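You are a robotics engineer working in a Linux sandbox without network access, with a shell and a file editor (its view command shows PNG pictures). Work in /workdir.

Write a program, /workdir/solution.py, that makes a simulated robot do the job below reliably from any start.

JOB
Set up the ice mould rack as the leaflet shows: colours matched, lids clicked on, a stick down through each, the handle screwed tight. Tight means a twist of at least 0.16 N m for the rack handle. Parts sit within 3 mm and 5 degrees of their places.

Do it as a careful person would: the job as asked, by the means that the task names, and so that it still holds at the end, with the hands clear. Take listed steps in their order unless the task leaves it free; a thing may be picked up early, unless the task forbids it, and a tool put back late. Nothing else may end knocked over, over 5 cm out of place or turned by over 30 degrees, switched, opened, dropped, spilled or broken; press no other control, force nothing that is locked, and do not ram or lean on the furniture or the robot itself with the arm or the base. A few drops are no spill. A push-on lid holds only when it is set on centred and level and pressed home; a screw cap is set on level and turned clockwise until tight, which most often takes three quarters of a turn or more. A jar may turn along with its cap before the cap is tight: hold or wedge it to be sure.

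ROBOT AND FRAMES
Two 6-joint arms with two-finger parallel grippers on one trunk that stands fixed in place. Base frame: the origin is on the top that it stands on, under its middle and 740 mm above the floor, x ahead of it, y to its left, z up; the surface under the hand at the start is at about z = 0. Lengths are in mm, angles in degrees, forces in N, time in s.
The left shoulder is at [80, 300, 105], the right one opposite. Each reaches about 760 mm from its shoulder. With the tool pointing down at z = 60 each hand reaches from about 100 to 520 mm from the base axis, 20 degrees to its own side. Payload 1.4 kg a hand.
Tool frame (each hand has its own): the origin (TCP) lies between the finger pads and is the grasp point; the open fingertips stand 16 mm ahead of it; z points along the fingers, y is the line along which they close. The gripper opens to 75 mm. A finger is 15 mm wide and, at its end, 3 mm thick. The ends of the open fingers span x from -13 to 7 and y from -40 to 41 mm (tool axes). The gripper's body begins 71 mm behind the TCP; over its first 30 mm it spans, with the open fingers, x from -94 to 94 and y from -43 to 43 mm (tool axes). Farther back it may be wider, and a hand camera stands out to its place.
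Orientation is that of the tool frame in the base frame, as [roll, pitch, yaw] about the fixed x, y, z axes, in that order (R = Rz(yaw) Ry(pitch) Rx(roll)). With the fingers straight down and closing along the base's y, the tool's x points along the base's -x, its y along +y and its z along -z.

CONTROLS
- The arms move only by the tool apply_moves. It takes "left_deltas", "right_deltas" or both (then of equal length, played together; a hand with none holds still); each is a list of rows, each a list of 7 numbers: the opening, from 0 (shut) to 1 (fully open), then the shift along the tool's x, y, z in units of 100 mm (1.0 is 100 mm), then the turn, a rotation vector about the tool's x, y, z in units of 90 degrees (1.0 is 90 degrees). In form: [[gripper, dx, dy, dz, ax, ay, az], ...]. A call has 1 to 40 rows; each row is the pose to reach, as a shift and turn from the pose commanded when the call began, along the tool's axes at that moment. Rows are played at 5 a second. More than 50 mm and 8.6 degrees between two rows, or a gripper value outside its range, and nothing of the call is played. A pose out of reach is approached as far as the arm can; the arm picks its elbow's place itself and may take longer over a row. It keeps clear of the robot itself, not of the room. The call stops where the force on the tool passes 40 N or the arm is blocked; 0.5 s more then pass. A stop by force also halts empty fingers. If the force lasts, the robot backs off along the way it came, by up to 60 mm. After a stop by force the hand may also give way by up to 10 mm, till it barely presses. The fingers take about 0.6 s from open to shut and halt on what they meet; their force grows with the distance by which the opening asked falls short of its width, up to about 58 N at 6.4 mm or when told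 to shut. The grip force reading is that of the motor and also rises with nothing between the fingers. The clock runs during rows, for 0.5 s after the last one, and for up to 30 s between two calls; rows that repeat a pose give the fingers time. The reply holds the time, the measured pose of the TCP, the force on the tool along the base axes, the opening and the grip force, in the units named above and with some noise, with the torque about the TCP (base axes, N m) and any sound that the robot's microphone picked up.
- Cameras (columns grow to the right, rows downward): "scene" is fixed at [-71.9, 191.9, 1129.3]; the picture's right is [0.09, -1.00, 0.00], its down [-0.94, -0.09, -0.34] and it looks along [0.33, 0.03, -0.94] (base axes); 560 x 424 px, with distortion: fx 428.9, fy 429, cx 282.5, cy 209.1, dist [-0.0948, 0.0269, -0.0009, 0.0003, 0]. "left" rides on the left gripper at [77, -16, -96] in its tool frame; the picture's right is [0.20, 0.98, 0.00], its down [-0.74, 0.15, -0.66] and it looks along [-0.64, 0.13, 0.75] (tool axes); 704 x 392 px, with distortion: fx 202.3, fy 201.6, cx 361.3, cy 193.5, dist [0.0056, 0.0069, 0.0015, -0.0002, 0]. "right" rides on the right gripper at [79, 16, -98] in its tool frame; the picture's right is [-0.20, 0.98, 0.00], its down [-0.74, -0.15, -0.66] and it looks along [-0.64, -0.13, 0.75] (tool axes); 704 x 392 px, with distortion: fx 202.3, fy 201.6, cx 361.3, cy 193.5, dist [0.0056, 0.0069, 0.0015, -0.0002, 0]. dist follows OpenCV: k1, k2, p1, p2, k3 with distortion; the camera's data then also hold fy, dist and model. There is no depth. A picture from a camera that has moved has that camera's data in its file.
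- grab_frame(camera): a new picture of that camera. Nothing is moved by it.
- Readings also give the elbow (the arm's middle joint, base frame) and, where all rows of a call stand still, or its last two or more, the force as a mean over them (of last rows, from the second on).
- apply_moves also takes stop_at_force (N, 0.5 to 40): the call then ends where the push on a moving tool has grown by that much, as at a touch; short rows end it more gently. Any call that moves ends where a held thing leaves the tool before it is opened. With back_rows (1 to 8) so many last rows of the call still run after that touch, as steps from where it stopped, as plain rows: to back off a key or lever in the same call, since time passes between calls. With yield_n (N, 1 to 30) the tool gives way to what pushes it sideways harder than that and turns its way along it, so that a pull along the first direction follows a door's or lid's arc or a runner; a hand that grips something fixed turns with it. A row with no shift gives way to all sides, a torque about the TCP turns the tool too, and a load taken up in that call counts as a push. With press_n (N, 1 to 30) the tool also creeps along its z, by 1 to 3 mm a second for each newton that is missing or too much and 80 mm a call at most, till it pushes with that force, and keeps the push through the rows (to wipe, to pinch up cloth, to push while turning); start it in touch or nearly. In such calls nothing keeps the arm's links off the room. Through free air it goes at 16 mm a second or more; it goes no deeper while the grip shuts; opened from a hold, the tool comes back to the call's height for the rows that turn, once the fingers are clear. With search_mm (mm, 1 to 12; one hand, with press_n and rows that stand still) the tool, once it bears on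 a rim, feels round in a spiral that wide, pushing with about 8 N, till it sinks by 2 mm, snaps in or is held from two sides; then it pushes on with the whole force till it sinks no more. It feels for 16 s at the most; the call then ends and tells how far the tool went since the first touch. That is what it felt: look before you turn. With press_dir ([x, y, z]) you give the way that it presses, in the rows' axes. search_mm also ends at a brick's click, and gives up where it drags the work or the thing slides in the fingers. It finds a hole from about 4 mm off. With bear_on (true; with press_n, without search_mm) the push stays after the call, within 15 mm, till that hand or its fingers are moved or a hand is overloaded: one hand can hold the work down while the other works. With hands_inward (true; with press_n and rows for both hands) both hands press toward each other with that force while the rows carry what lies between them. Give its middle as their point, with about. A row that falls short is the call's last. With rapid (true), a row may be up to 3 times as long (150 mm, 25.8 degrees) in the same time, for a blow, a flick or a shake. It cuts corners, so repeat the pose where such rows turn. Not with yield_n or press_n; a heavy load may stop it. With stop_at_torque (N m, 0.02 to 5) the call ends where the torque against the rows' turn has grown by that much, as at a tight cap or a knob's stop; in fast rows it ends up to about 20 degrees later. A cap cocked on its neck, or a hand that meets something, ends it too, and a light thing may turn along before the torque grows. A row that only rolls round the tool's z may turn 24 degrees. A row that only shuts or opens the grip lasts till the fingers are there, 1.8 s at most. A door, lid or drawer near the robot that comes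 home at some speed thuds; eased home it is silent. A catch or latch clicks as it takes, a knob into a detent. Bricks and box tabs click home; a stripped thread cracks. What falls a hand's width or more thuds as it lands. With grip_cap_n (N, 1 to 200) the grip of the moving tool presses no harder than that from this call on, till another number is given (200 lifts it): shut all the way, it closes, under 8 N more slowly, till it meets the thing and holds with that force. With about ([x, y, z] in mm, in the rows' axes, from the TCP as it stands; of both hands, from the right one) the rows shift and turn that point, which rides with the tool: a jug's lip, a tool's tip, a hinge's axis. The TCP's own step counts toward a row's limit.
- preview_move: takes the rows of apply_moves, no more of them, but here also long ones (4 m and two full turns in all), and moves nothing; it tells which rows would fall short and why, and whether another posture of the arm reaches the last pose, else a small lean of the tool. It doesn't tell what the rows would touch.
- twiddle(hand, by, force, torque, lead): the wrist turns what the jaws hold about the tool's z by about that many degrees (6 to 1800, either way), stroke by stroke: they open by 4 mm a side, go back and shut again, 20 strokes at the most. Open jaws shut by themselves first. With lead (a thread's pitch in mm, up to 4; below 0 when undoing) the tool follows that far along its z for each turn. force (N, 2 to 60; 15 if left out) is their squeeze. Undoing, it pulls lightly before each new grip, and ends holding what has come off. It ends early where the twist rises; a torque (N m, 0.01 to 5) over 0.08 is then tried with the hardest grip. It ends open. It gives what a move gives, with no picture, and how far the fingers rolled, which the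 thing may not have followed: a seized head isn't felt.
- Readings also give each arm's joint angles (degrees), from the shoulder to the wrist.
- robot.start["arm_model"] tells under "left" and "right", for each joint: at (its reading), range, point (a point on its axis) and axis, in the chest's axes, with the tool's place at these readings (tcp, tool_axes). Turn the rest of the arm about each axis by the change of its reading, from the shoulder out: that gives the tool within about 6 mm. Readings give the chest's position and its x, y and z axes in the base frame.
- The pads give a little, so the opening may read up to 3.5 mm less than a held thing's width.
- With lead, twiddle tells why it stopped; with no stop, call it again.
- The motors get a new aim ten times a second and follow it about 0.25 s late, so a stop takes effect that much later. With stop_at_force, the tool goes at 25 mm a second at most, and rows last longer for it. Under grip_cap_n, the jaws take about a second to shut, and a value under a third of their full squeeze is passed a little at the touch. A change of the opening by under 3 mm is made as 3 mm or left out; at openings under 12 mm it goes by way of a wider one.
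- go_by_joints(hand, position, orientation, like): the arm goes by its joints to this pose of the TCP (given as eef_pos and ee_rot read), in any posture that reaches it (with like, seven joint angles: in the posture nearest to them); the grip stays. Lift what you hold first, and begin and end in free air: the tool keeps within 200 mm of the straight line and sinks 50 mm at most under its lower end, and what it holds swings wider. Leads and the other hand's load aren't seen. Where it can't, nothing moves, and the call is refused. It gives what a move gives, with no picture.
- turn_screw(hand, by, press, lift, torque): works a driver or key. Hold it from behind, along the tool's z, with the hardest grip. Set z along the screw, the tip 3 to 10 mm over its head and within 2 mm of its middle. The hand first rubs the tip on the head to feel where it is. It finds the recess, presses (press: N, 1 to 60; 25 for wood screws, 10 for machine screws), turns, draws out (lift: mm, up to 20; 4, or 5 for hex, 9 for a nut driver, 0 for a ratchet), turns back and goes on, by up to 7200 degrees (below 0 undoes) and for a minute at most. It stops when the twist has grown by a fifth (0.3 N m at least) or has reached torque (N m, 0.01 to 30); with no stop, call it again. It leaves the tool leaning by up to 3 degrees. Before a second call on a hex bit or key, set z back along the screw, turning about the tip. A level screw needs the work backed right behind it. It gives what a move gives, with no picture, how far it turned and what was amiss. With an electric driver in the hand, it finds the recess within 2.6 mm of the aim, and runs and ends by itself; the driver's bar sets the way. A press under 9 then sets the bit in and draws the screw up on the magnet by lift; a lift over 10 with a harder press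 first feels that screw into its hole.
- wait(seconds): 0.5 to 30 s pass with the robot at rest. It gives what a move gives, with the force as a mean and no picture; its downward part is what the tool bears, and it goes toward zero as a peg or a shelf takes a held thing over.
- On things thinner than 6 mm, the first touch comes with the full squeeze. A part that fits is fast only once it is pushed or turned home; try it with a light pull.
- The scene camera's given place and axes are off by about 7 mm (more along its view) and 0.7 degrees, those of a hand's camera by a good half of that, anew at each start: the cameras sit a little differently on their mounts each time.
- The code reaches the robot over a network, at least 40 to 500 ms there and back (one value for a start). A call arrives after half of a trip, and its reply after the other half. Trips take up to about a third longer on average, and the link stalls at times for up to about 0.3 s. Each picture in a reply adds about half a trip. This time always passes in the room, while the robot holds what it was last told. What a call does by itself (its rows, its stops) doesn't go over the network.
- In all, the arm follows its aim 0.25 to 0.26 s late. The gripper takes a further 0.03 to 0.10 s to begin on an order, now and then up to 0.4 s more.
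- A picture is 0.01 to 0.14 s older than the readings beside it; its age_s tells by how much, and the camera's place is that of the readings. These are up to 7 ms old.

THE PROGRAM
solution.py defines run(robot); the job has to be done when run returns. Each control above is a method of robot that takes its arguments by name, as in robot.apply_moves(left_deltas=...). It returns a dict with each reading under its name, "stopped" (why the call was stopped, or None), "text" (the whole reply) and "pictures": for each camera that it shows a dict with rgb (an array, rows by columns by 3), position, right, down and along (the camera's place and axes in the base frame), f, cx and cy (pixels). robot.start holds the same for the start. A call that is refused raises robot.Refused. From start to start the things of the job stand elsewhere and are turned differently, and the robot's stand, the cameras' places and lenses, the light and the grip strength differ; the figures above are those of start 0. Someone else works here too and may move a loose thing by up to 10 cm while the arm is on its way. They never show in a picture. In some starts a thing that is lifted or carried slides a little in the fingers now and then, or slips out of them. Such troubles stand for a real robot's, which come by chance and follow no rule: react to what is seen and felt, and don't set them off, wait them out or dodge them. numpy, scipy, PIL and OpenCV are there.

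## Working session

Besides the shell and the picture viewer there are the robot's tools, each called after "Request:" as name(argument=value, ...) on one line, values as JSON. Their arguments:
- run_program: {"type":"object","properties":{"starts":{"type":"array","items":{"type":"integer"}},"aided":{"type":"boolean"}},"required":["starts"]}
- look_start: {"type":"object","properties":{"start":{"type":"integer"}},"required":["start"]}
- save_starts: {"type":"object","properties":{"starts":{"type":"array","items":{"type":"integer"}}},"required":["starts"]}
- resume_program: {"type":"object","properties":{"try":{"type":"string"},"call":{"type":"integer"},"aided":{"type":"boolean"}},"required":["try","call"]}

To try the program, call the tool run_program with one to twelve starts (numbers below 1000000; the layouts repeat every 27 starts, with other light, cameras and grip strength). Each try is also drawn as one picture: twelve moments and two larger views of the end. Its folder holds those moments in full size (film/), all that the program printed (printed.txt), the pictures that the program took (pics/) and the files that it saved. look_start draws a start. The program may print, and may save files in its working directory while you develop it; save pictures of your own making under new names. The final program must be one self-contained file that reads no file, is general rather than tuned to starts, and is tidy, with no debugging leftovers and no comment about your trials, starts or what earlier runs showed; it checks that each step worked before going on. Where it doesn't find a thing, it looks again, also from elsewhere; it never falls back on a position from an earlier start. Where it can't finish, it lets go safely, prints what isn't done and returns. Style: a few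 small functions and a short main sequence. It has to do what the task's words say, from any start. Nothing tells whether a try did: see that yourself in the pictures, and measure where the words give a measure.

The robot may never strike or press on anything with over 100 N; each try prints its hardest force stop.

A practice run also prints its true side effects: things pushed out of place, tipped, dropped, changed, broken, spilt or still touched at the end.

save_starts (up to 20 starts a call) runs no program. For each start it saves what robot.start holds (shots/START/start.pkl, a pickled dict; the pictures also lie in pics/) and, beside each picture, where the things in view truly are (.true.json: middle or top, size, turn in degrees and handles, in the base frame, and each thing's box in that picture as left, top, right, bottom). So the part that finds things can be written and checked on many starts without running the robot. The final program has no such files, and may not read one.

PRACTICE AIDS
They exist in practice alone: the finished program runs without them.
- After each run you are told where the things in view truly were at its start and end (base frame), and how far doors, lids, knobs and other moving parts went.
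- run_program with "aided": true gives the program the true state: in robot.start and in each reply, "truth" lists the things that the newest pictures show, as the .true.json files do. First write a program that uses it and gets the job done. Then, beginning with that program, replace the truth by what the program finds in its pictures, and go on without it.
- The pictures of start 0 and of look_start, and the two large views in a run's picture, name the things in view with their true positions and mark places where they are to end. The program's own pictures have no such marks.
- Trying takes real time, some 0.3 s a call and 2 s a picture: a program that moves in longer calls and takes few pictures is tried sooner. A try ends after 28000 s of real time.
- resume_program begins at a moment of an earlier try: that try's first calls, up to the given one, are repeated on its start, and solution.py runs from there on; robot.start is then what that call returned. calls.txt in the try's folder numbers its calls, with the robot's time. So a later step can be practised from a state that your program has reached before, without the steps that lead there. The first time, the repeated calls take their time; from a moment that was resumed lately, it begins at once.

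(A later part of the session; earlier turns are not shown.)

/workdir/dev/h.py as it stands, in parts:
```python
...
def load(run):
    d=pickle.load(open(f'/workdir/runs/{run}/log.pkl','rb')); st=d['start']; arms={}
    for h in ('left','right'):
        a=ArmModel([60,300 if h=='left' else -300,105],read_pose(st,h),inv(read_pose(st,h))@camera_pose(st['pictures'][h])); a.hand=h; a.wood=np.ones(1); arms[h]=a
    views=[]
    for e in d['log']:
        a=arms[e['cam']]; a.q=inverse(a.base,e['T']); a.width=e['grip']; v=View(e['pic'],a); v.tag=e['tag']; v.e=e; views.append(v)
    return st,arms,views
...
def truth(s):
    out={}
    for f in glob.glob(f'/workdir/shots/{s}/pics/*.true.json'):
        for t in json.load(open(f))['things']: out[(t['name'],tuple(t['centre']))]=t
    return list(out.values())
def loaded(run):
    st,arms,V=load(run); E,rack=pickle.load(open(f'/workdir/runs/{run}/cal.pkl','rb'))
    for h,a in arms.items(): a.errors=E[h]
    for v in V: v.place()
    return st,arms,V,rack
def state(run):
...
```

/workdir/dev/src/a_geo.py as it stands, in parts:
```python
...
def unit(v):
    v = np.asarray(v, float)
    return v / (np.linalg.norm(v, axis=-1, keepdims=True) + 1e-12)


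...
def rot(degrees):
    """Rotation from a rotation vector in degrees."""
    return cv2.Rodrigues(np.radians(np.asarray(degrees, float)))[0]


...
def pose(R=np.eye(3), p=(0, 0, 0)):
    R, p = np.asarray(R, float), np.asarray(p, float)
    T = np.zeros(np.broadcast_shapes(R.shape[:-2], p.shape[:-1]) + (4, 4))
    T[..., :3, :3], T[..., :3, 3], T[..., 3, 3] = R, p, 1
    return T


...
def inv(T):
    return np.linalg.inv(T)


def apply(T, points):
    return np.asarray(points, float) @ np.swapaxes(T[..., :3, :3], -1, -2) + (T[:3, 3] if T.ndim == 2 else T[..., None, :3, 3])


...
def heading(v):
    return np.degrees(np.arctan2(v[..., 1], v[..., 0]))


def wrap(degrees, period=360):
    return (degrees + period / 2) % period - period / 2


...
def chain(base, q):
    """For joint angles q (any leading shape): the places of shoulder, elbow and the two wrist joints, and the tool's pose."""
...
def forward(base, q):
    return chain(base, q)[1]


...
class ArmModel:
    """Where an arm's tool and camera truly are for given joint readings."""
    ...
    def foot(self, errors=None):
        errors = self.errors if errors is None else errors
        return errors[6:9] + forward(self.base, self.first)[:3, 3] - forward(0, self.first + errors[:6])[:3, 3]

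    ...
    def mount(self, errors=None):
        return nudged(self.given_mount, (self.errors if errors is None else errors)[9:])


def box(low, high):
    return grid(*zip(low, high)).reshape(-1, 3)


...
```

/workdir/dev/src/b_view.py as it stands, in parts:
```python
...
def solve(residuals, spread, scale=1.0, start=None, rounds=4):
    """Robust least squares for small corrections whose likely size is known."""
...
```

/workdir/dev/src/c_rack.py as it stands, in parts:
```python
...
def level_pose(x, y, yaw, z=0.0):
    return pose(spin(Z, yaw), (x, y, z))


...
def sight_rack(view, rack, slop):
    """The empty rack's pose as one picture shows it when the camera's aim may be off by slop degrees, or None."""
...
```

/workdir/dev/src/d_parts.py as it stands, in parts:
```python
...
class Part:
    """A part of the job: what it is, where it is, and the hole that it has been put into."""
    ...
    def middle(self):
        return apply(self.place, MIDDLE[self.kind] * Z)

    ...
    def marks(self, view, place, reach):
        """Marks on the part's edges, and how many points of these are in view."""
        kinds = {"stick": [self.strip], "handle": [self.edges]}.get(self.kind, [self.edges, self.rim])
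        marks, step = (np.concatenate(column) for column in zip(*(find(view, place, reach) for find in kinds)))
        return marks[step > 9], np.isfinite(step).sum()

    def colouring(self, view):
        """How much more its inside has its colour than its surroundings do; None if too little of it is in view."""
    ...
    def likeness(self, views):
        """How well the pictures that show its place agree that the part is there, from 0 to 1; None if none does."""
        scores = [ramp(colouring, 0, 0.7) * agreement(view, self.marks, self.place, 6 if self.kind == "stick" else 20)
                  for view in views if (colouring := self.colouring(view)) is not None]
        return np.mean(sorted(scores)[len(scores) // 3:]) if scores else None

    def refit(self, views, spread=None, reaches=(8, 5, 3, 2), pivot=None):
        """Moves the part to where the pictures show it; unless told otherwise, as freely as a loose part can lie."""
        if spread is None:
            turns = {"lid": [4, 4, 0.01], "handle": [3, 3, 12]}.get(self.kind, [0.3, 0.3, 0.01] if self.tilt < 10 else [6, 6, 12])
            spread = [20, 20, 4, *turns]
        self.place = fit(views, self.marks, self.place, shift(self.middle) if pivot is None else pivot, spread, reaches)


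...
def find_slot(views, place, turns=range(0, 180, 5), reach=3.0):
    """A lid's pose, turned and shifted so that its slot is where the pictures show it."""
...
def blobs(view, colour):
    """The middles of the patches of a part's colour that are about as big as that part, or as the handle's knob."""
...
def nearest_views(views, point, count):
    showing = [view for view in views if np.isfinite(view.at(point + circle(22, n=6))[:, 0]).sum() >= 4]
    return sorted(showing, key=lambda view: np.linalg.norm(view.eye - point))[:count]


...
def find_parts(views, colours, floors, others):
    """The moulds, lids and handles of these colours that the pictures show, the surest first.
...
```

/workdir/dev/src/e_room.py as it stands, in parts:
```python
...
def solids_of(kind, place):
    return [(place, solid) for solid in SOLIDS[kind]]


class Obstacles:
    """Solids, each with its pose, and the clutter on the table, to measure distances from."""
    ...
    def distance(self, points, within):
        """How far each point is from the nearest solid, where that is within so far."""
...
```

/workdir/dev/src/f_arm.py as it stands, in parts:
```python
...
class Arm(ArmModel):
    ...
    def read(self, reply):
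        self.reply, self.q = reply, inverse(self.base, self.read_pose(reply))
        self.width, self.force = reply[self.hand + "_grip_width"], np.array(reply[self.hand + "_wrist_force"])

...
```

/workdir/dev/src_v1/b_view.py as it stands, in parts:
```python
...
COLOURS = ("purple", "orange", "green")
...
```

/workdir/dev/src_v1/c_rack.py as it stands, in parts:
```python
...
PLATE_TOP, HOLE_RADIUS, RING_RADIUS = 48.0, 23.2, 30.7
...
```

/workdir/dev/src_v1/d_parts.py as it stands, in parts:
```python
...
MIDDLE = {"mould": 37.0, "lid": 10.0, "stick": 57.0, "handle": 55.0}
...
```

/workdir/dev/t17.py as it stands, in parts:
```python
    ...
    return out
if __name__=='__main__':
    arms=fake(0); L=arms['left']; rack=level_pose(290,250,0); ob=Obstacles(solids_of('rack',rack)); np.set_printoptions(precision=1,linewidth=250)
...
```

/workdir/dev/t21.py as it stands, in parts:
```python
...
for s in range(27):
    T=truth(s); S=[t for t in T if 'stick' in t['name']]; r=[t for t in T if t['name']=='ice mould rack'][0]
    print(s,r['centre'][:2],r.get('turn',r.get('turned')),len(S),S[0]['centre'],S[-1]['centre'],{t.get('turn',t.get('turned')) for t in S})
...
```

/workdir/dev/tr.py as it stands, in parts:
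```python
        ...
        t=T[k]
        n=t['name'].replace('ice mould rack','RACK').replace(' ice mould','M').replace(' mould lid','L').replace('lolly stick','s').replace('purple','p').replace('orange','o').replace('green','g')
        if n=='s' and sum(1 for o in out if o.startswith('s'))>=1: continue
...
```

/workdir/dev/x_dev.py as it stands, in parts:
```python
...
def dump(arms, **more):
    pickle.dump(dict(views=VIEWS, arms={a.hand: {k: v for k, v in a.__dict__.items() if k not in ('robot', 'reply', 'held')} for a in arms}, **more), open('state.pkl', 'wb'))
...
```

```bash
cd /workdir/dev; cat > t24.py <<'E'
exec(open('h.py').read())
import sys
KIND={'ice mould':'mould','mould lid':'lid'}
def true_list(s):
    out=[]
    for t in truth(s):
        for k,v in KIND.items():
            if t['name'].endswith(k) and t['name'].split()[0] in ('purple','orange','green'): out.append((v,['purple','orange','green'].index(t['name'].split()[0]),np.array(t['centre']),t['yaw'],t['tilt']))
    return out
def get(run):
    if run.startswith('007'): st,arms,V,rack=loaded(run)
    else: d,arms,V=state(run); rack=d['rack']
    return arms,V,rack
if __name__=='__main__':
  for run in sys.argv[1:]:
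    s=int(run.split('start')[1]); arms,V,rack=get(run); T=true_list(s)
    t=time.time(); oth=Obstacles(solids_of('rack',rack))
    P=find_parts(V,range(4),lambda spot:[] if oth.distance(spot,9)<0 else [4],oth); print(run,f'{time.time()-t:.0f}s')
    pickle.dump([(p.kind,p.colour,p.place,p.score) for p in P],open(f'/workdir/runs/{run}/found.pkl','wb'))
    line_=[]
    for kind in ('mould','lid','handle'):
        for c in range(4):
            ps=[p for p in P if p.kind==kind and p.colour==c]; o=[]
            for p in ps:
                m=[t for t in T if t[0]==kind and t[1]==c and np.linalg.norm(t[2][:2]-p.middle[:2])<25]
                if m:
                    t=m[0]; T=[u for u in T if u is not t]; e=apply(p.place,(35 if kind=='mould' else 12.5)*Z)-t[2]; x=f'{p.score:.2f} e{np.linalg.norm(e):.0f}'
                    if kind=='lid': x+=f' y{wrap(heading(find_slot(nearest_views(V,p.middle,3),p.place)[:3,0])-t[3],180):.0f}'
                    if abs(p.tilt-t[4])>8: x+=f' tilt{p.tilt:.0f}/{t[4]}'
                    o.append(x)
                else: o.append(f'{p.score:.2f}?({p.middle[0]:.0f},{p.middle[1]:.0f},{p.middle[2]:.0f})')
            if o: line_.append(f'{COLOURS[c][:1]}{kind[0]}: '+', '.join(o))
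    print('  ',' | '.join(line_)); 
    if T: print('   MISSED',[(t[0],t[1],t[2],t[4]) for t in T])
E
(python3 t24.py 010_start0 010_start6 007_start{1,2,3,8} > o1.txt 2>&1 &  python3 t24.py 010_start15 007_start{11,14,16,17,21,24} > o2.txt 2>&1; wait); cat o1.txt o2.txt
```

```text
010_start0 35s
   pm: 0.85 e3, 0.53?(353,694,29), 0.40?(627,-112,22) | om: 0.96 e2, 0.90 e3 | gm: 0.99 e2, 0.78 e6, 0.40?(638,98,41) | pl: 0.93 e6 y13, 0.91 e4 y-5, 0.55?(315,720,6), 0.48?(548,184,28) | ol: 0.77 e2 y-4, 0.73?(325,59,12), 0.44?(553,138,24) | gl: 0.94?(459,184,6), 0.57?(547,86,27), 0.51?(495,-44,6) | h: 0.80?(220,721,14), 0.45?(225,234,15)
   MISSED [('mould', 0, array([403., 586.,  43.]), 0)]
010_start6 33s
   pm: 0.96 e5, 0.88 e2, 0.52?(627,-418,24), 0.48?(348,394,21), 0.40?(430,508,36) | om: 0.99 e5, 0.90 e1, 0.55?(635,-361,25) | gm: 0.80 e1, 0.75 e1 | pl: 0.96 e6 y-10, 0.81 e5 y-1, 0.52?(527,-108,25) | ol: 0.90 e6 y-2, 0.86 e5 y-0, 0.48?(533,-159,17) | gl: 0.97?(114,-98,14), 0.69?(529,-360,5) | h: 0.83?(304,-154,13), 0.75?(278,157,23), 0.54?(331,-119,24)
007_start1 35s
   pm: 0.92 e3, 0.89 e3, 0.60?(373,712,13), 0.54?(340,782,35), 0.50?(324,705,21), 0.47?(630,310,43) | om: 0.95 e5, 0.86 e8, 0.59?(669,-65,11), 0.47?(654,-101,11), 0.42?(651,-197,14), 0.41?(602,-308,30) | gm: 0.93 e3, 0.91 e6, 0.54?(580,223,27) | pl: 0.91?(110,45,12), 0.85 e6 y-0, 0.52?(557,158,17) | ol: 0.73 e4 y0, 0.61 e12 y18, 0.59?(528,103,24) | gl: 0.93?(319,-90,17), 0.92?(128,-174,15), 0.42?(530,59,25) | h: 0.46?(326,346,22)
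007_start2 36s
   pm: 0.79 e4, 0.73 e5, 0.54?(536,149,19), 0.50?(339,783,35), 0.41?(351,692,28) | om: 0.94 e2, 0.90 e2, 0.54?(631,-113,25), 0.46?(615,-69,32), 0.42?(596,-310,26) | gm: 0.86 e6, 0.83 e7, 0.48?(567,233,38), 0.43?(497,-8,36) | pl: 0.92 e3 y-0, 0.80 e2 y4, 0.57?(314,708,11) | ol: 0.82?(76,104,14), 0.70 e3 y4, 0.49?(553,105,21) | gl: 0.89?(324,-91,15), 0.64?(537,-34,5), 0.45?(555,57,20) | h: 0.85?(241,276,27), 0.73?(242,343,23), 0.59?(484,567,14), 0.55?(237,239,18)
007_start3 34s
   pm: 0.94 e6, 0.80 e4, 0.68?(355,596,20), 0.56?(622,-157,31), 0.50?(338,684,32), 0.48?(345,225,38) | om: 0.92 e7, 0.87 e2, 0.44?(289,746,36), 0.43?(628,-447,16) | gm: 0.92 e4, 0.85 e4, 0.42?(608,-31,41) | pl: 0.98 e6 y-5, 0.85 e6 y-1, 0.45?(539,92,32), 0.41?(443,635,11) | ol: 0.83 e3 y2, 0.74?(136,-75,11), 0.45?(629,-222,24), 0.40?(655,-1,5) | gl: 0.98?(243,-91,17), 0.47?(562,-15,13) | h: 0.69?(411,228,18), 0.43?(216,200,18), 0.41?(249,178,16)
007_start8 30s
   pm: 0.86 e2, 0.82 e1, 0.48?(635,-114,26), 0.45?(638,-74,27), 0.40?(387,700,25) | om: 0.91 e1, 0.91 e1, 0.42?(596,-307,24) | gm: 0.89 e5, 0.81 e1, 0.60?(582,221,23) | pl: 0.96 e4 y-0, 0.85 e2 y2, 0.61?(344,702,8), 0.53?(538,137,25) | ol: 0.90 e2 y2, 0.75?(436,207,5), 0.48?(556,93,18) | gl: 0.97?(241,61,19), 0.45?(565,37,12) | h: 0.77?(89,519,14), 0.53?(211,232,12)
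010_start15 38s
   pm: 0.91 e7, 0.88 e3, 0.61?(352,694,29), 0.43?(626,-114,29), 0.41?(390,705,29) | om: 0.89 e9, 0.88 e4 | gm: 0.95 e8, 0.90 e4 | pl: 0.93 e6 y-30, 0.88 e1 y1, 0.45?(519,145,26), 0.45?(456,746,1) | ol: 0.95 e2 y1, 0.90?(242,-37,15), 0.51?(515,101,25) | gl: 0.88?(143,-168,10), 0.70?(494,-113,7) | h: 0.50?(432,396,16), 0.46?(222,233,15)
007_start11 34s
   pm: 0.89 e7, 0.82 e2, 0.60?(340,657,24) | om: 0.95 e3, 0.94?(119,636,41), 0.53?(583,-106,20), 0.51?(564,-165,30), 0.44?(234,815,25) | gm: 0.83 e2, 0.74 e4, 0.57?(542,209,18), 0.43?(390,399,37) | pl: 0.89 e5 y-0, 0.69 e8 y6, 0.54?(256,666,12), 0.40?(289,724,30) | ol: 0.70 e4 y1, 0.65 e4 y4, 0.41?(486,76,26) | gl: 0.94?(208,24,17), 0.83?(53,-140,13) | h: 0.80?(245,379,20), 0.73?(241,332,15), 0.62?(234,294,15)
007_start14 37s
   pm: 0.83 e4, 0.81 e6, 0.60?(356,546,15), 0.50?(351,639,25) | om: 0.90 e3, 0.85?(149,440,24), 0.62?(626,-212,31), 0.58?(633,-268,21), 0.43?(615,-333,25), 0.42?(609,-478,26) | gm: 0.96 e3, 0.91 e2 | pl: 0.98 e5 y-5, 0.75 e8 y18, 0.56?(318,565,2), 0.45?(542,27,21) | ol: 0.82 e5 y3, 0.60 e5 y-10, 0.44?(538,-17,26) | gl: 0.95?(247,-119,16), 0.90?(121,-141,10), 0.53?(545,-68,22), 0.47?(548,112,29) | h: 0.86?(262,308,21)
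007_start16 34s
   pm: 0.88 e3, 0.86 e3, 0.53?(403,716,18), 0.48?(529,183,13), 0.44?(664,195,25), 0.42?(609,346,24) | om: 0.86 e4, 0.77 e6, 0.58?(642,-52,23), 0.48?(635,-115,20) | gm: 0.87 e1, 0.63 e8, 0.52?(355,162,33), 0.50?(532,261,43) | pl: 0.96 e6 y5, 0.90 e5 y-1, 0.41?(440,729,12) | ol: 0.80?(118,13,11), 0.61 e5 y-85, 0.46?(511,128,26) | gl: 0.99?(304,-95,16), 0.98?(143,157,12), 0.56?(506,81,33) | h: 0.65?(131,619,15)
007_start17 33s
   pm: 0.94 e5, 0.79 e5, 0.68?(361,701,19), 0.45?(345,791,31) | om: 0.92 e7, 0.67 e7, 0.49?(644,-61,19) | gm: 0.94 e5, 0.46?(30,463,34) | pl: 0.91 e2 y-4, 0.69 e8 y-5, 0.51?(323,693,14), 0.46?(555,168,24), 0.44?(628,-136,16) | ol: 0.82 e3 y1, 0.70?(317,63,11), 0.45?(552,121,25) | gl: 0.70?(240,62,19), 0.67?(517,-5,8), 0.51?(544,77,27) | h: 0.77?(230,219,17), 0.65?(241,554,15), 0.62?(300,132,15), 0.49?(264,190,24), 0.42?(242,308,16)
   MISSED [('mould', 2, array([ 49., 436.,  35.]), 0)]
007_start21 37s
   pm: 0.94 e3, 0.87 e1, 0.61?(412,719,18), 0.44?(599,160,46) | om: 0.93 e2, 0.80 e8 tilt76/85, 0.62?(632,-111,20), 0.52?(647,-72,17), 0.44?(593,-307,22) | gm: 0.94 e3, 0.90 e4, 0.40?(333,196,36) | pl: 0.97 e5 y-30, 0.82 e22 y-4, 0.48?(545,162,16) | ol: 0.57?(499,-66,6) | gl: 0.95?(122,110,15), 0.84?(221,-195,11), 0.47?(534,71,28) | h: 0.63?(348,360,17), 0.52?(384,417,16), 0.45?(213,237,22)
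   MISSED [('lid', 1, array([443.,  19.,  18.]), 12)]
007_start24 34s
   pm: 0.96 e7, 0.90 e2, 0.59?(409,717,20), 0.54?(640,169,22) | om: 0.90 e4, 0.86 e3, 0.55?(638,-111,25), 0.47?(621,124,38), 0.44?(646,-74,23), 0.41?(646,-200,11) | gm: 0.97 e7, 0.88 e6, 0.59?(601,71,43), 0.54?(567,267,27), 0.46?(533,571,15) | pl: 0.82 e4 y2, 0.78 e5 y39, 0.65?(329,699,8), 0.56?(546,183,8), 0.42?(367,701,27) | ol: 0.83 e2 y1, 0.65?(334,45,15), 0.56?(531,140,23) | gl: 0.98?(112,125,14), 0.53?(465,-78,13), 0.52?(549,83,8) | h: 0.92?(209,308,12), 0.78?(218,179,19), 0.75?(290,422,12), 0.72?(214,226,17)
```

```bash
cd /workdir/dev; cat > t25.py <<'E'
__name__='x'; exec(open('t24.py').read())
def observations(run):
    s=int(run.split('start')[1]); arms,V,rack=get(run); T=truth(s); obs=[]
    r=[t for t in T if t['name']=='ice mould rack'][0]; Rk=level_pose(r['centre'][0],r['centre'][1],r['yaw']+90)
    for k,c,ce,yaw,tilt in true_list(s):
        if tilt>2: continue
        true=level_pose(ce[0],ce[1],yaw,ce[2]-(35 if k=='mould' else 13))
        for v in V:
            if np.linalg.norm(v.eye-ce)>520: continue
            p=Part(k,c,true.copy()); p.others=Obstacles(solids_of('rack',rack))
            if p.colouring(v) is None: continue
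            p.refit([v],[20,20,1,.01,.01,.01]); 
            if (p.likeness([v]) or 0)>0.8 and p.marks(v,p.place,3)[1]>55: obs.append((v.arm.hand,v.q,apply(inv(v.camera),p.middle),apply(true,MIDDLE[k]*Z),k))
    sights=[(v.arm.hand,v.q,inv(v.camera)@P) for v in V if np.linalg.norm(v.eye-rack[:3,3])<600 and (P:=sight_rack(v,rack,2)) is not None]
    return dict(obs=obs,sights=sights,Rk=Rk,rack=rack,arms={h:{k:a.__dict__[k] for k in ('base','given_mount','first','errors')} for h,a in arms.items()})
import sys
for run in sys.argv[1:]: pickle.dump(observations(run),open(f'/workdir/runs/{run}/obs.pkl','wb'))
E
(python3 t25.py 010_start0 010_start6 007_start{1,2,3,8} > o1.txt 2>&1 &  python3 t25.py 010_start15 007_start{11,14,16,17,21,24} > o2.txt 2>&1; wait); cat o1.txt o2.txt
cat > t26.py <<'E'
exec(open('h.py').read())
corners = box((-70, -100, PLATE_TOP), (70, 100, PLATE_TOP))[::2]
def model(a,q,x):
    joints,T=chain(a.base,q)
    lever=lambda n: np.hypot(*(T[...,:2,3]-a.base[:2]).T)*0+((T[...,:3,3]-joints[n])[...,0]*np.cos(np.radians(q[...,0]))+(T[...,:3,3]-joints[n])[...,1]*np.sin(np.radians(q[...,0])))
    dq=np.zeros_like(q)+x[:6]; dq[...,1]+=x[18]*(lever(0)-320)/300; dq[...,2]+=x[19]*(lever(1)-220)/300; dq[...,3]+=x[20]*(lever(2)-110)/300
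    dq+=x[21:27]*(q-a.first)/100
    return pose(rot([x[15],x[16],0]),a.foot(x[:15])+x[17]*Z)@forward(0,q+dq)@a.mount(x[:15])
for run in ['010_start0','010_start6']+[f'007_start{s}' for s in (1,2,3,8,11,14,16,17,21,24)]:
    d=pickle.load(open(f'/workdir/runs/{run}/obs.pkl','rb')); h='left'
    a=ArmModel.__new__(ArmModel); a.__dict__.update(d['arms'][h])
    O=[o for o in d['obs'] if o[0]==h]; S=[o for o in d['sights'] if o[0]==h]
    q=np.array([o[1] for o in O]); seen=np.array([o[2] for o in O]); P=np.array([o[3] for o in O]); qs=np.array([o[1] for o in S]); ss=np.array([apply(o[2],corners) for o in S])
    def r1(x):
        c=apply(inv(model(a,q,x)),P[:,None])[:,0]; return (unit(c)-unit(seen))*np.linalg.norm(seen,axis=1,keepdims=True)
    def r2(x): return apply(inv(model(a,qs,x))@d['Rk']@level_pose(*x[27:]),corners)-ss
    def res(x): return np.r_[r1(x).ravel(),r2(x).ravel()]
    out=f'{run} n={len(O)},{len(S)} now {np.median(np.linalg.norm(r1(np.r_[a.errors,np.zeros(15)]),axis=1)):.1f}'
    for name,ex in (('base',[1e-3]*12),('tilt',[1,1,1e-3]+[1e-3]*9),('flex',[1e-3]*3+[2,2,2]+[1e-3]*6),('gain',[1e-3]*6+[1]*6),('all',[1,1,1e-3,2,2,2]+[1]*6)):
        sp=np.r_[a.SPREAD,ex,.5,.5,.5]; x=np.r_[a.errors,np.zeros(15)]
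        for sc in (4,1): x=solve(res,sp,sc,x)
        out+=f' | {name} {np.median(np.linalg.norm(r1(x),axis=1)):.2f} {np.median(np.linalg.norm(r2(x),axis=-1)):.2f}'
        if name=='base': x0=x
        if name=='flex': xf=x
    print(out); print('    base-now',x0[:9]-a.errors[:9],' flex',xf[18:21],' all',x[15:27])
E
python3 t26.py
```

```text
010_start0 n=36,14 now 2.6 | base 1.83 1.19 | tilt 1.08 1.30 | flex 1.62 1.10 | gain 1.55 1.05 | all 1.03 1.19
    base-now [ 0.18  0.01  0.21  0.01 -0.12  0.15  0.6  -0.02 -0.94]  flex [ 0.46 -0.42 -0.06]  all [-0.34 -0.88 -0.    0.19 -0.37  0.24 -0.26  0.54  0.32 -0.71 -1.35  0.12]
010_start6 n=34,12 now 2.1 | base 1.03 1.30 | tilt 1.13 1.01 | flex 1.08 1.39 | gain 0.85 1.19 | all 0.76 1.02
    base-now [ 0.13 -0.2  -0.32  0.33 -0.12 -0.24  0.43 -0.4   0.38]  flex [ 0.42 -0.13  0.11]  all [ 0.18 -0.53 -0.   -0.01  0.02 -0.67 -0.3   0.25  0.19 -1.04 -0.44  0.17]
007_start1 n=44,12 now 3.3 | base 1.48 1.29 | tilt 1.00 1.06 | flex 1.40 1.36 | gain 1.34 1.21 | all 0.91 1.03
    base-now [ 0.82 -0.13  0.12 -0.04 -0.14  0.31  1.06 -0.36  0.24]  flex [ 0.31 -0.14 -0.02]  all [-0.18 -1.34 -0.   -0.46  0.43 -0.08 -0.16 -0.13 -0.2  -0.09 -0.46 -0.03]
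007_start2 n=37,13 now 2.4 | base 1.58 1.01 | tilt 0.99 1.09 | flex 1.59 1.00 | gain 1.59 0.90 | all 1.00 0.98
    base-now [ 0.2  -0.07  0.19 -0.19 -0.05  0.22  0.07 -0.31  0.03]  flex [ 0.46 -0.44  0.29]  all [-0.22 -0.67 -0.   -0.27 -0.03  0.6  -0.3   0.72  0.19  0.64 -0.82 -0.13]
007_start3 n=26,12 now 2.4 | base 1.10 1.23 | tilt 1.01 1.19 | flex 0.95 1.17 | gain 0.94 1.21 | all 0.93 1.03
    base-now [-0.38 -0.06 -0.06 -0.04  0.    0.16  0.17  0.89  0.11]  flex [-0.04  0.    0.31]  all [-0.09 -0.66 -0.   -0.21  0.14  0.51 -0.16  0.03  0.14  0.21 -0.35  0.02]
007_start8 n=33,12 now 2.1 | base 1.36 1.23 | tilt 1.09 0.94 | flex 1.49 1.09 | gain 1.23 0.90 | all 0.87 0.90
    base-now [ 0.33 -0.    0.13 -0.12 -0.02 -0.02  0.54 -0.41 -0.27]  flex [ 0.55 -0.53  0.15]  all [-0.23 -1.   -0.   -0.46 -0.    0.3  -0.33  0.21 -0.32 -0.07 -0.94 -0.08]
007_start11 n=31,12 now 1.4 | base 1.20 0.89 | tilt 0.78 0.74 | flex 1.32 0.95 | gain 1.19 0.79 | all 0.75 0.57
    base-now [ 0.16 -0.07  0.13 -0.03 -0.02  0.03 -0.27  0.44 -0.16]  flex [ 0.33 -0.62  0.35]  all [-0.26 -1.12 -0.   -1.04 -0.01  0.16  0.02  0.09 -0.29 -0.3  -0.28  0.13]
007_start14 n=19,12 now 2.6 | base 1.15 1.93 | tilt 1.19 1.25 | flex 1.23 1.81 | gain 1.20 1.75 | all 0.75 1.20
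    base-now [ 0.33 -0.1  -0.03  0.08  0.    0.08 -0.02  0.75  0.18]  flex [ 0.39 -0.26  0.37]  all [ 0.4  -1.03 -0.    0.54 -0.23  0.46  0.25  0.57  0.42 -0.02 -0.28  0.12]
007_start16 n=36,12 now 3.0 | base 1.72 1.19 | tilt 1.09 1.35 | flex 1.79 1.17 | gain 1.59 1.25 | all 1.23 1.34
    base-now [ 0.65  0.   -0.1   0.01  0.02  0.2   0.01 -0.46  0.31]  flex [ 0.1   0.01 -0.27]  all [-0.31 -0.31 -0.   -0.52  0.43 -0.25 -0.14  0.66  0.1   0.25  0.18 -0.2 ]
007_start17 n=17,13 now 3.4 | base 1.39 0.98 | tilt 1.25 0.94 | flex 1.21 0.94 | gain 1.09 0.84 | all 0.87 0.69
    base-now [ 0.57  0.01 -0.16  0.19 -0.02  0.08  0.77 -0.35 -0.09]  flex [ 1.3  -0.39  0.2 ]  all [-0.14 -0.61 -0.    0.05  0.18  0.2  -0.32  0.49 -0.34 -0.22 -0.5  -0.14]
007_start21 n=29,13 now 2.3 | base 1.29 1.04 | tilt 0.91 0.81 | flex 1.37 0.97 | gain 1.17 0.87 | all 0.92 0.79
    base-now [ 0.26  0.09  0.03 -0.02 -0.04  0.2   0.36 -0.05 -0.26]  flex [ 0.29 -0.2   0.29]  all [-0.19 -0.99 -0.   -0.4   0.11  0.43 -0.08  0.04  0.07  0.21 -0.58 -0.08]
007_start24 n=44,13 now 1.6 | base 1.43 1.30 | tilt 0.79 1.11 | flex 1.52 1.27 | gain 1.35 0.99 | all 0.74 0.94
    base-now [-0.13  0.12  0.2  -0.17 -0.01  0.13  0.58  0.65 -0.44]  flex [-0.11 -0.5   0.42]  all [-0.39 -0.84 -0.   -0.54 -0.18  0.79 -0.17  0.25 -0.11  0.33 -0.31 -0.2 ]
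```

```bash
cd /workdir/dev; cat > t27.py <<'E'
exec(open('h.py').read())
corners = box((-70, -100, PLATE_TOP), (70, 100, PLATE_TOP))[::2]
def model(a,q,x):
    R=rot([x[15],x[16],0]); foot=x[6:9]+forward(a.base,a.first)[:3,3]-R@forward(0,a.first+x[:6])[:3,3]
    return pose(R,foot)@forward(0,q+x[:6])@a.mount(x[:15])
D={run:pickle.load(open(f'/workdir/runs/{run}/obs.pkl','rb')) for run in ['010_start0','010_start6']+[f'007_start{s}' for s in (1,2,3,8,11,14,16,17,21,24)]}
def setup(d,h):
    a=ArmModel.__new__(ArmModel); a.__dict__.update(d['arms'][h])
    O=[o for o in d['obs'] if o[0]==h]; S=[o for o in d['sights'] if o[0]==h]
    q=np.array([o[1] for o in O]); seen=np.array([o[2] for o in O]); P=np.array([o[3] for o in O]); qs=np.array([o[1] for o in S]); ss=np.array([apply(o[2],corners) for o in S])
    def r1(x,P=P):
        c=apply(inv(model(a,q,x)),P[:,None])[:,0]; return (unit(c)-unit(seen))*np.linalg.norm(seen,axis=1,keepdims=True)
    def r2(x): return apply(inv(model(a,qs,x))@d['Rk']@level_pose(*x[17:]),corners)-ss
    return a,r1,r2,P,len(O),len(S)
for h in ('left','right'):
    Xs=[]
    for run,d in D.items():
        try: a,r1,r2,P,n,m=setup(d,h)
        except Exception: continue
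        if n<3 or m<4: continue
        sp=np.r_[2,2,2,a.SPREAD[3:],2,2,.5,.5,.5]; x=np.r_[a.errors,np.zeros(5)]
        for sc in (4,1): x=solve(lambda x:np.r_[r1(x).ravel(),r2(x).ravel()],sp,sc,x)
        Xs.append(x[:17])
    print(h,len(Xs),'\nmean',np.mean(Xs,0),'\nstd ',np.std(Xs,0))
    if h=='left': M=np.mean(Xs,0)
# rack-only calibration with priors; error of parts up to a level gauge
for name,mean,ts in (('none',np.zeros(17),1e-3),('free',np.zeros(17),1),('prior',np.r_[0,M[1:3],np.zeros(12),M[15:17]],.3)):
    E=[]
    for run,d in D.items():
        a,r1,r2,P,n,m=setup(d,'left'); mu=np.r_[mean,0,0,0]
        sp=np.r_[a.SPREAD,ts,ts,40,40,8]; x=np.r_[a.errors,np.zeros(5)]
        for sc in (4,1): x=solve(lambda x:r2(x+mu).ravel(),sp,sc,x)
        g=solve(lambda g:r1(x+mu,apply(level_pose(*g),P)).ravel(),[9,9,2],1)
        E.append(np.percentile(np.linalg.norm(r1(x+mu,apply(level_pose(*g),P)),axis=1),[50,90]))
    print(name,np.mean(E,0),np.max(E,0))
E
python3 t27.py
```

```text
left 12 
mean [ 0.14  0.39 -0.1   0.6   0.05  0.48 -0.38  0.21  0.64  1.13 -0.69 -1.   -0.02 -0.01 -0.03 -0.16 -0.87] 
std  [0.32 0.27 0.33 2.84 1.27 1.71 0.38 0.49 0.66 1.91 2.15 5.25 0.28 0.21 0.17 0.17 0.31]
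right 12 
mean [ 0.01  1.58  0.23 -0.95  0.03 -0.04  0.64 -0.6   1.22  0.69  1.7  -2.87 -0.31  0.08  0.   -0.05 -1.21] 
std  [0.38 0.48 0.2  1.85 1.18 1.73 0.6  0.99 0.84 2.19 2.34 6.13 0.25 0.25 0.2  0.23 0.27]
none [1.59 3.06] [2.08 3.9 ]
free [1.9 3.2] [2.47 5.09]
prior [1.8  3.07] [2.37 4.63]
```

```bash
cd /workdir/dev; cat > t28.py <<'E'
__name__='x'; exec(open('t24.py').read())
import cProfile,pstats
arms,V,rack=get('010_start0'); oth=Obstacles(solids_of('rack',rack))
cProfile.run("P=find_parts(V,range(4),lambda spot:[] if oth.distance(spot,9)<0 else [4],oth)",'/tmp/prof')
pstats.Stats('/tmp/prof').sort_stats('cumtime').print_stats(22)
print([sum(len(blobs(v,c)) for v in V) for c in range(4)],len(V))
E
python3 t28.py | cut -c1-150 | tail -28
```

```text
   List reduced from 242 to 22 due to restriction <22>

   ncalls  tottime  percall  cumtime  percall filename:lineno(function)
        1    0.000    0.000   40.013   40.013 {built-in method builtins.exec}
        1    0.000    0.000   40.012   40.012 <string>:1(<module>)
        1    0.069    0.069   40.012   40.012 /workdir/dev/src/d_parts.py:176(find_parts)
      791    0.011    0.000   35.237    0.045 /workdir/dev/src/d_parts.py:166(explain)
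    22022    0.363    0.000   17.999    0.001 /workdir/dev/src/d_parts.py:91(colouring)
    28301    1.233    0.000   16.816    0.001 /workdir/dev/src/d_parts.py:48(silhouette)
134413/122260    0.060    0.000   15.061    0.000 {built-in method builtins.sorted}
    18424    0.020    0.000   14.961    0.001 /workdir/dev/src/d_parts.py:168(<genexpr>)
      317    0.003    0.000   12.968    0.041 /workdir/dev/src/d_parts.py:112(refit)
      317    0.022    0.000   12.953    0.041 /workdir/dev/src/b_view.py:190(fit)
    61176    1.869    0.000   10.059    0.000 /workdir/dev/src/b_view.py:149(outline)
     6279    0.068    0.000    9.866    0.002 /workdir/dev/src/d_parts.py:85(marks)
   236878    6.189    0.000    8.615    0.000 /workdir/dev/src/b_view.py:81(project)
  1113106    6.699    0.000    6.699    0.000 {method 'reduce' of 'numpy.ufunc' objects}
     6279    0.023    0.000    6.210    0.001 /workdir/dev/src/d_parts.py:56(edges)
    34060    0.022    0.000    5.588    0.000 /workdir/dev/src/d_parts.py:45(hidden)
    34060    0.976    0.000    5.566    0.000 /workdir/dev/src/e_room.py:87(hide)
     1268    0.188    0.000    4.822    0.004 /workdir/dev/src/b_view.py:175(solve)
    17752    0.134    0.000    4.357    0.000 /workdir/dev/src/b_view.py:198(<lambda>)
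    75892    1.455    0.000    4.167    0.000 /workdir/dev/src/b_view.py:100(colours)
    34534    0.945    0.000    3.850    0.000 /workdir/dev/src/e_room.py:67(distance)
     5759    0.125    0.000    3.531    0.001 /workdir/dev/src/d_parts.py:65(rim)


[153, 160, 171, 129] 35
```

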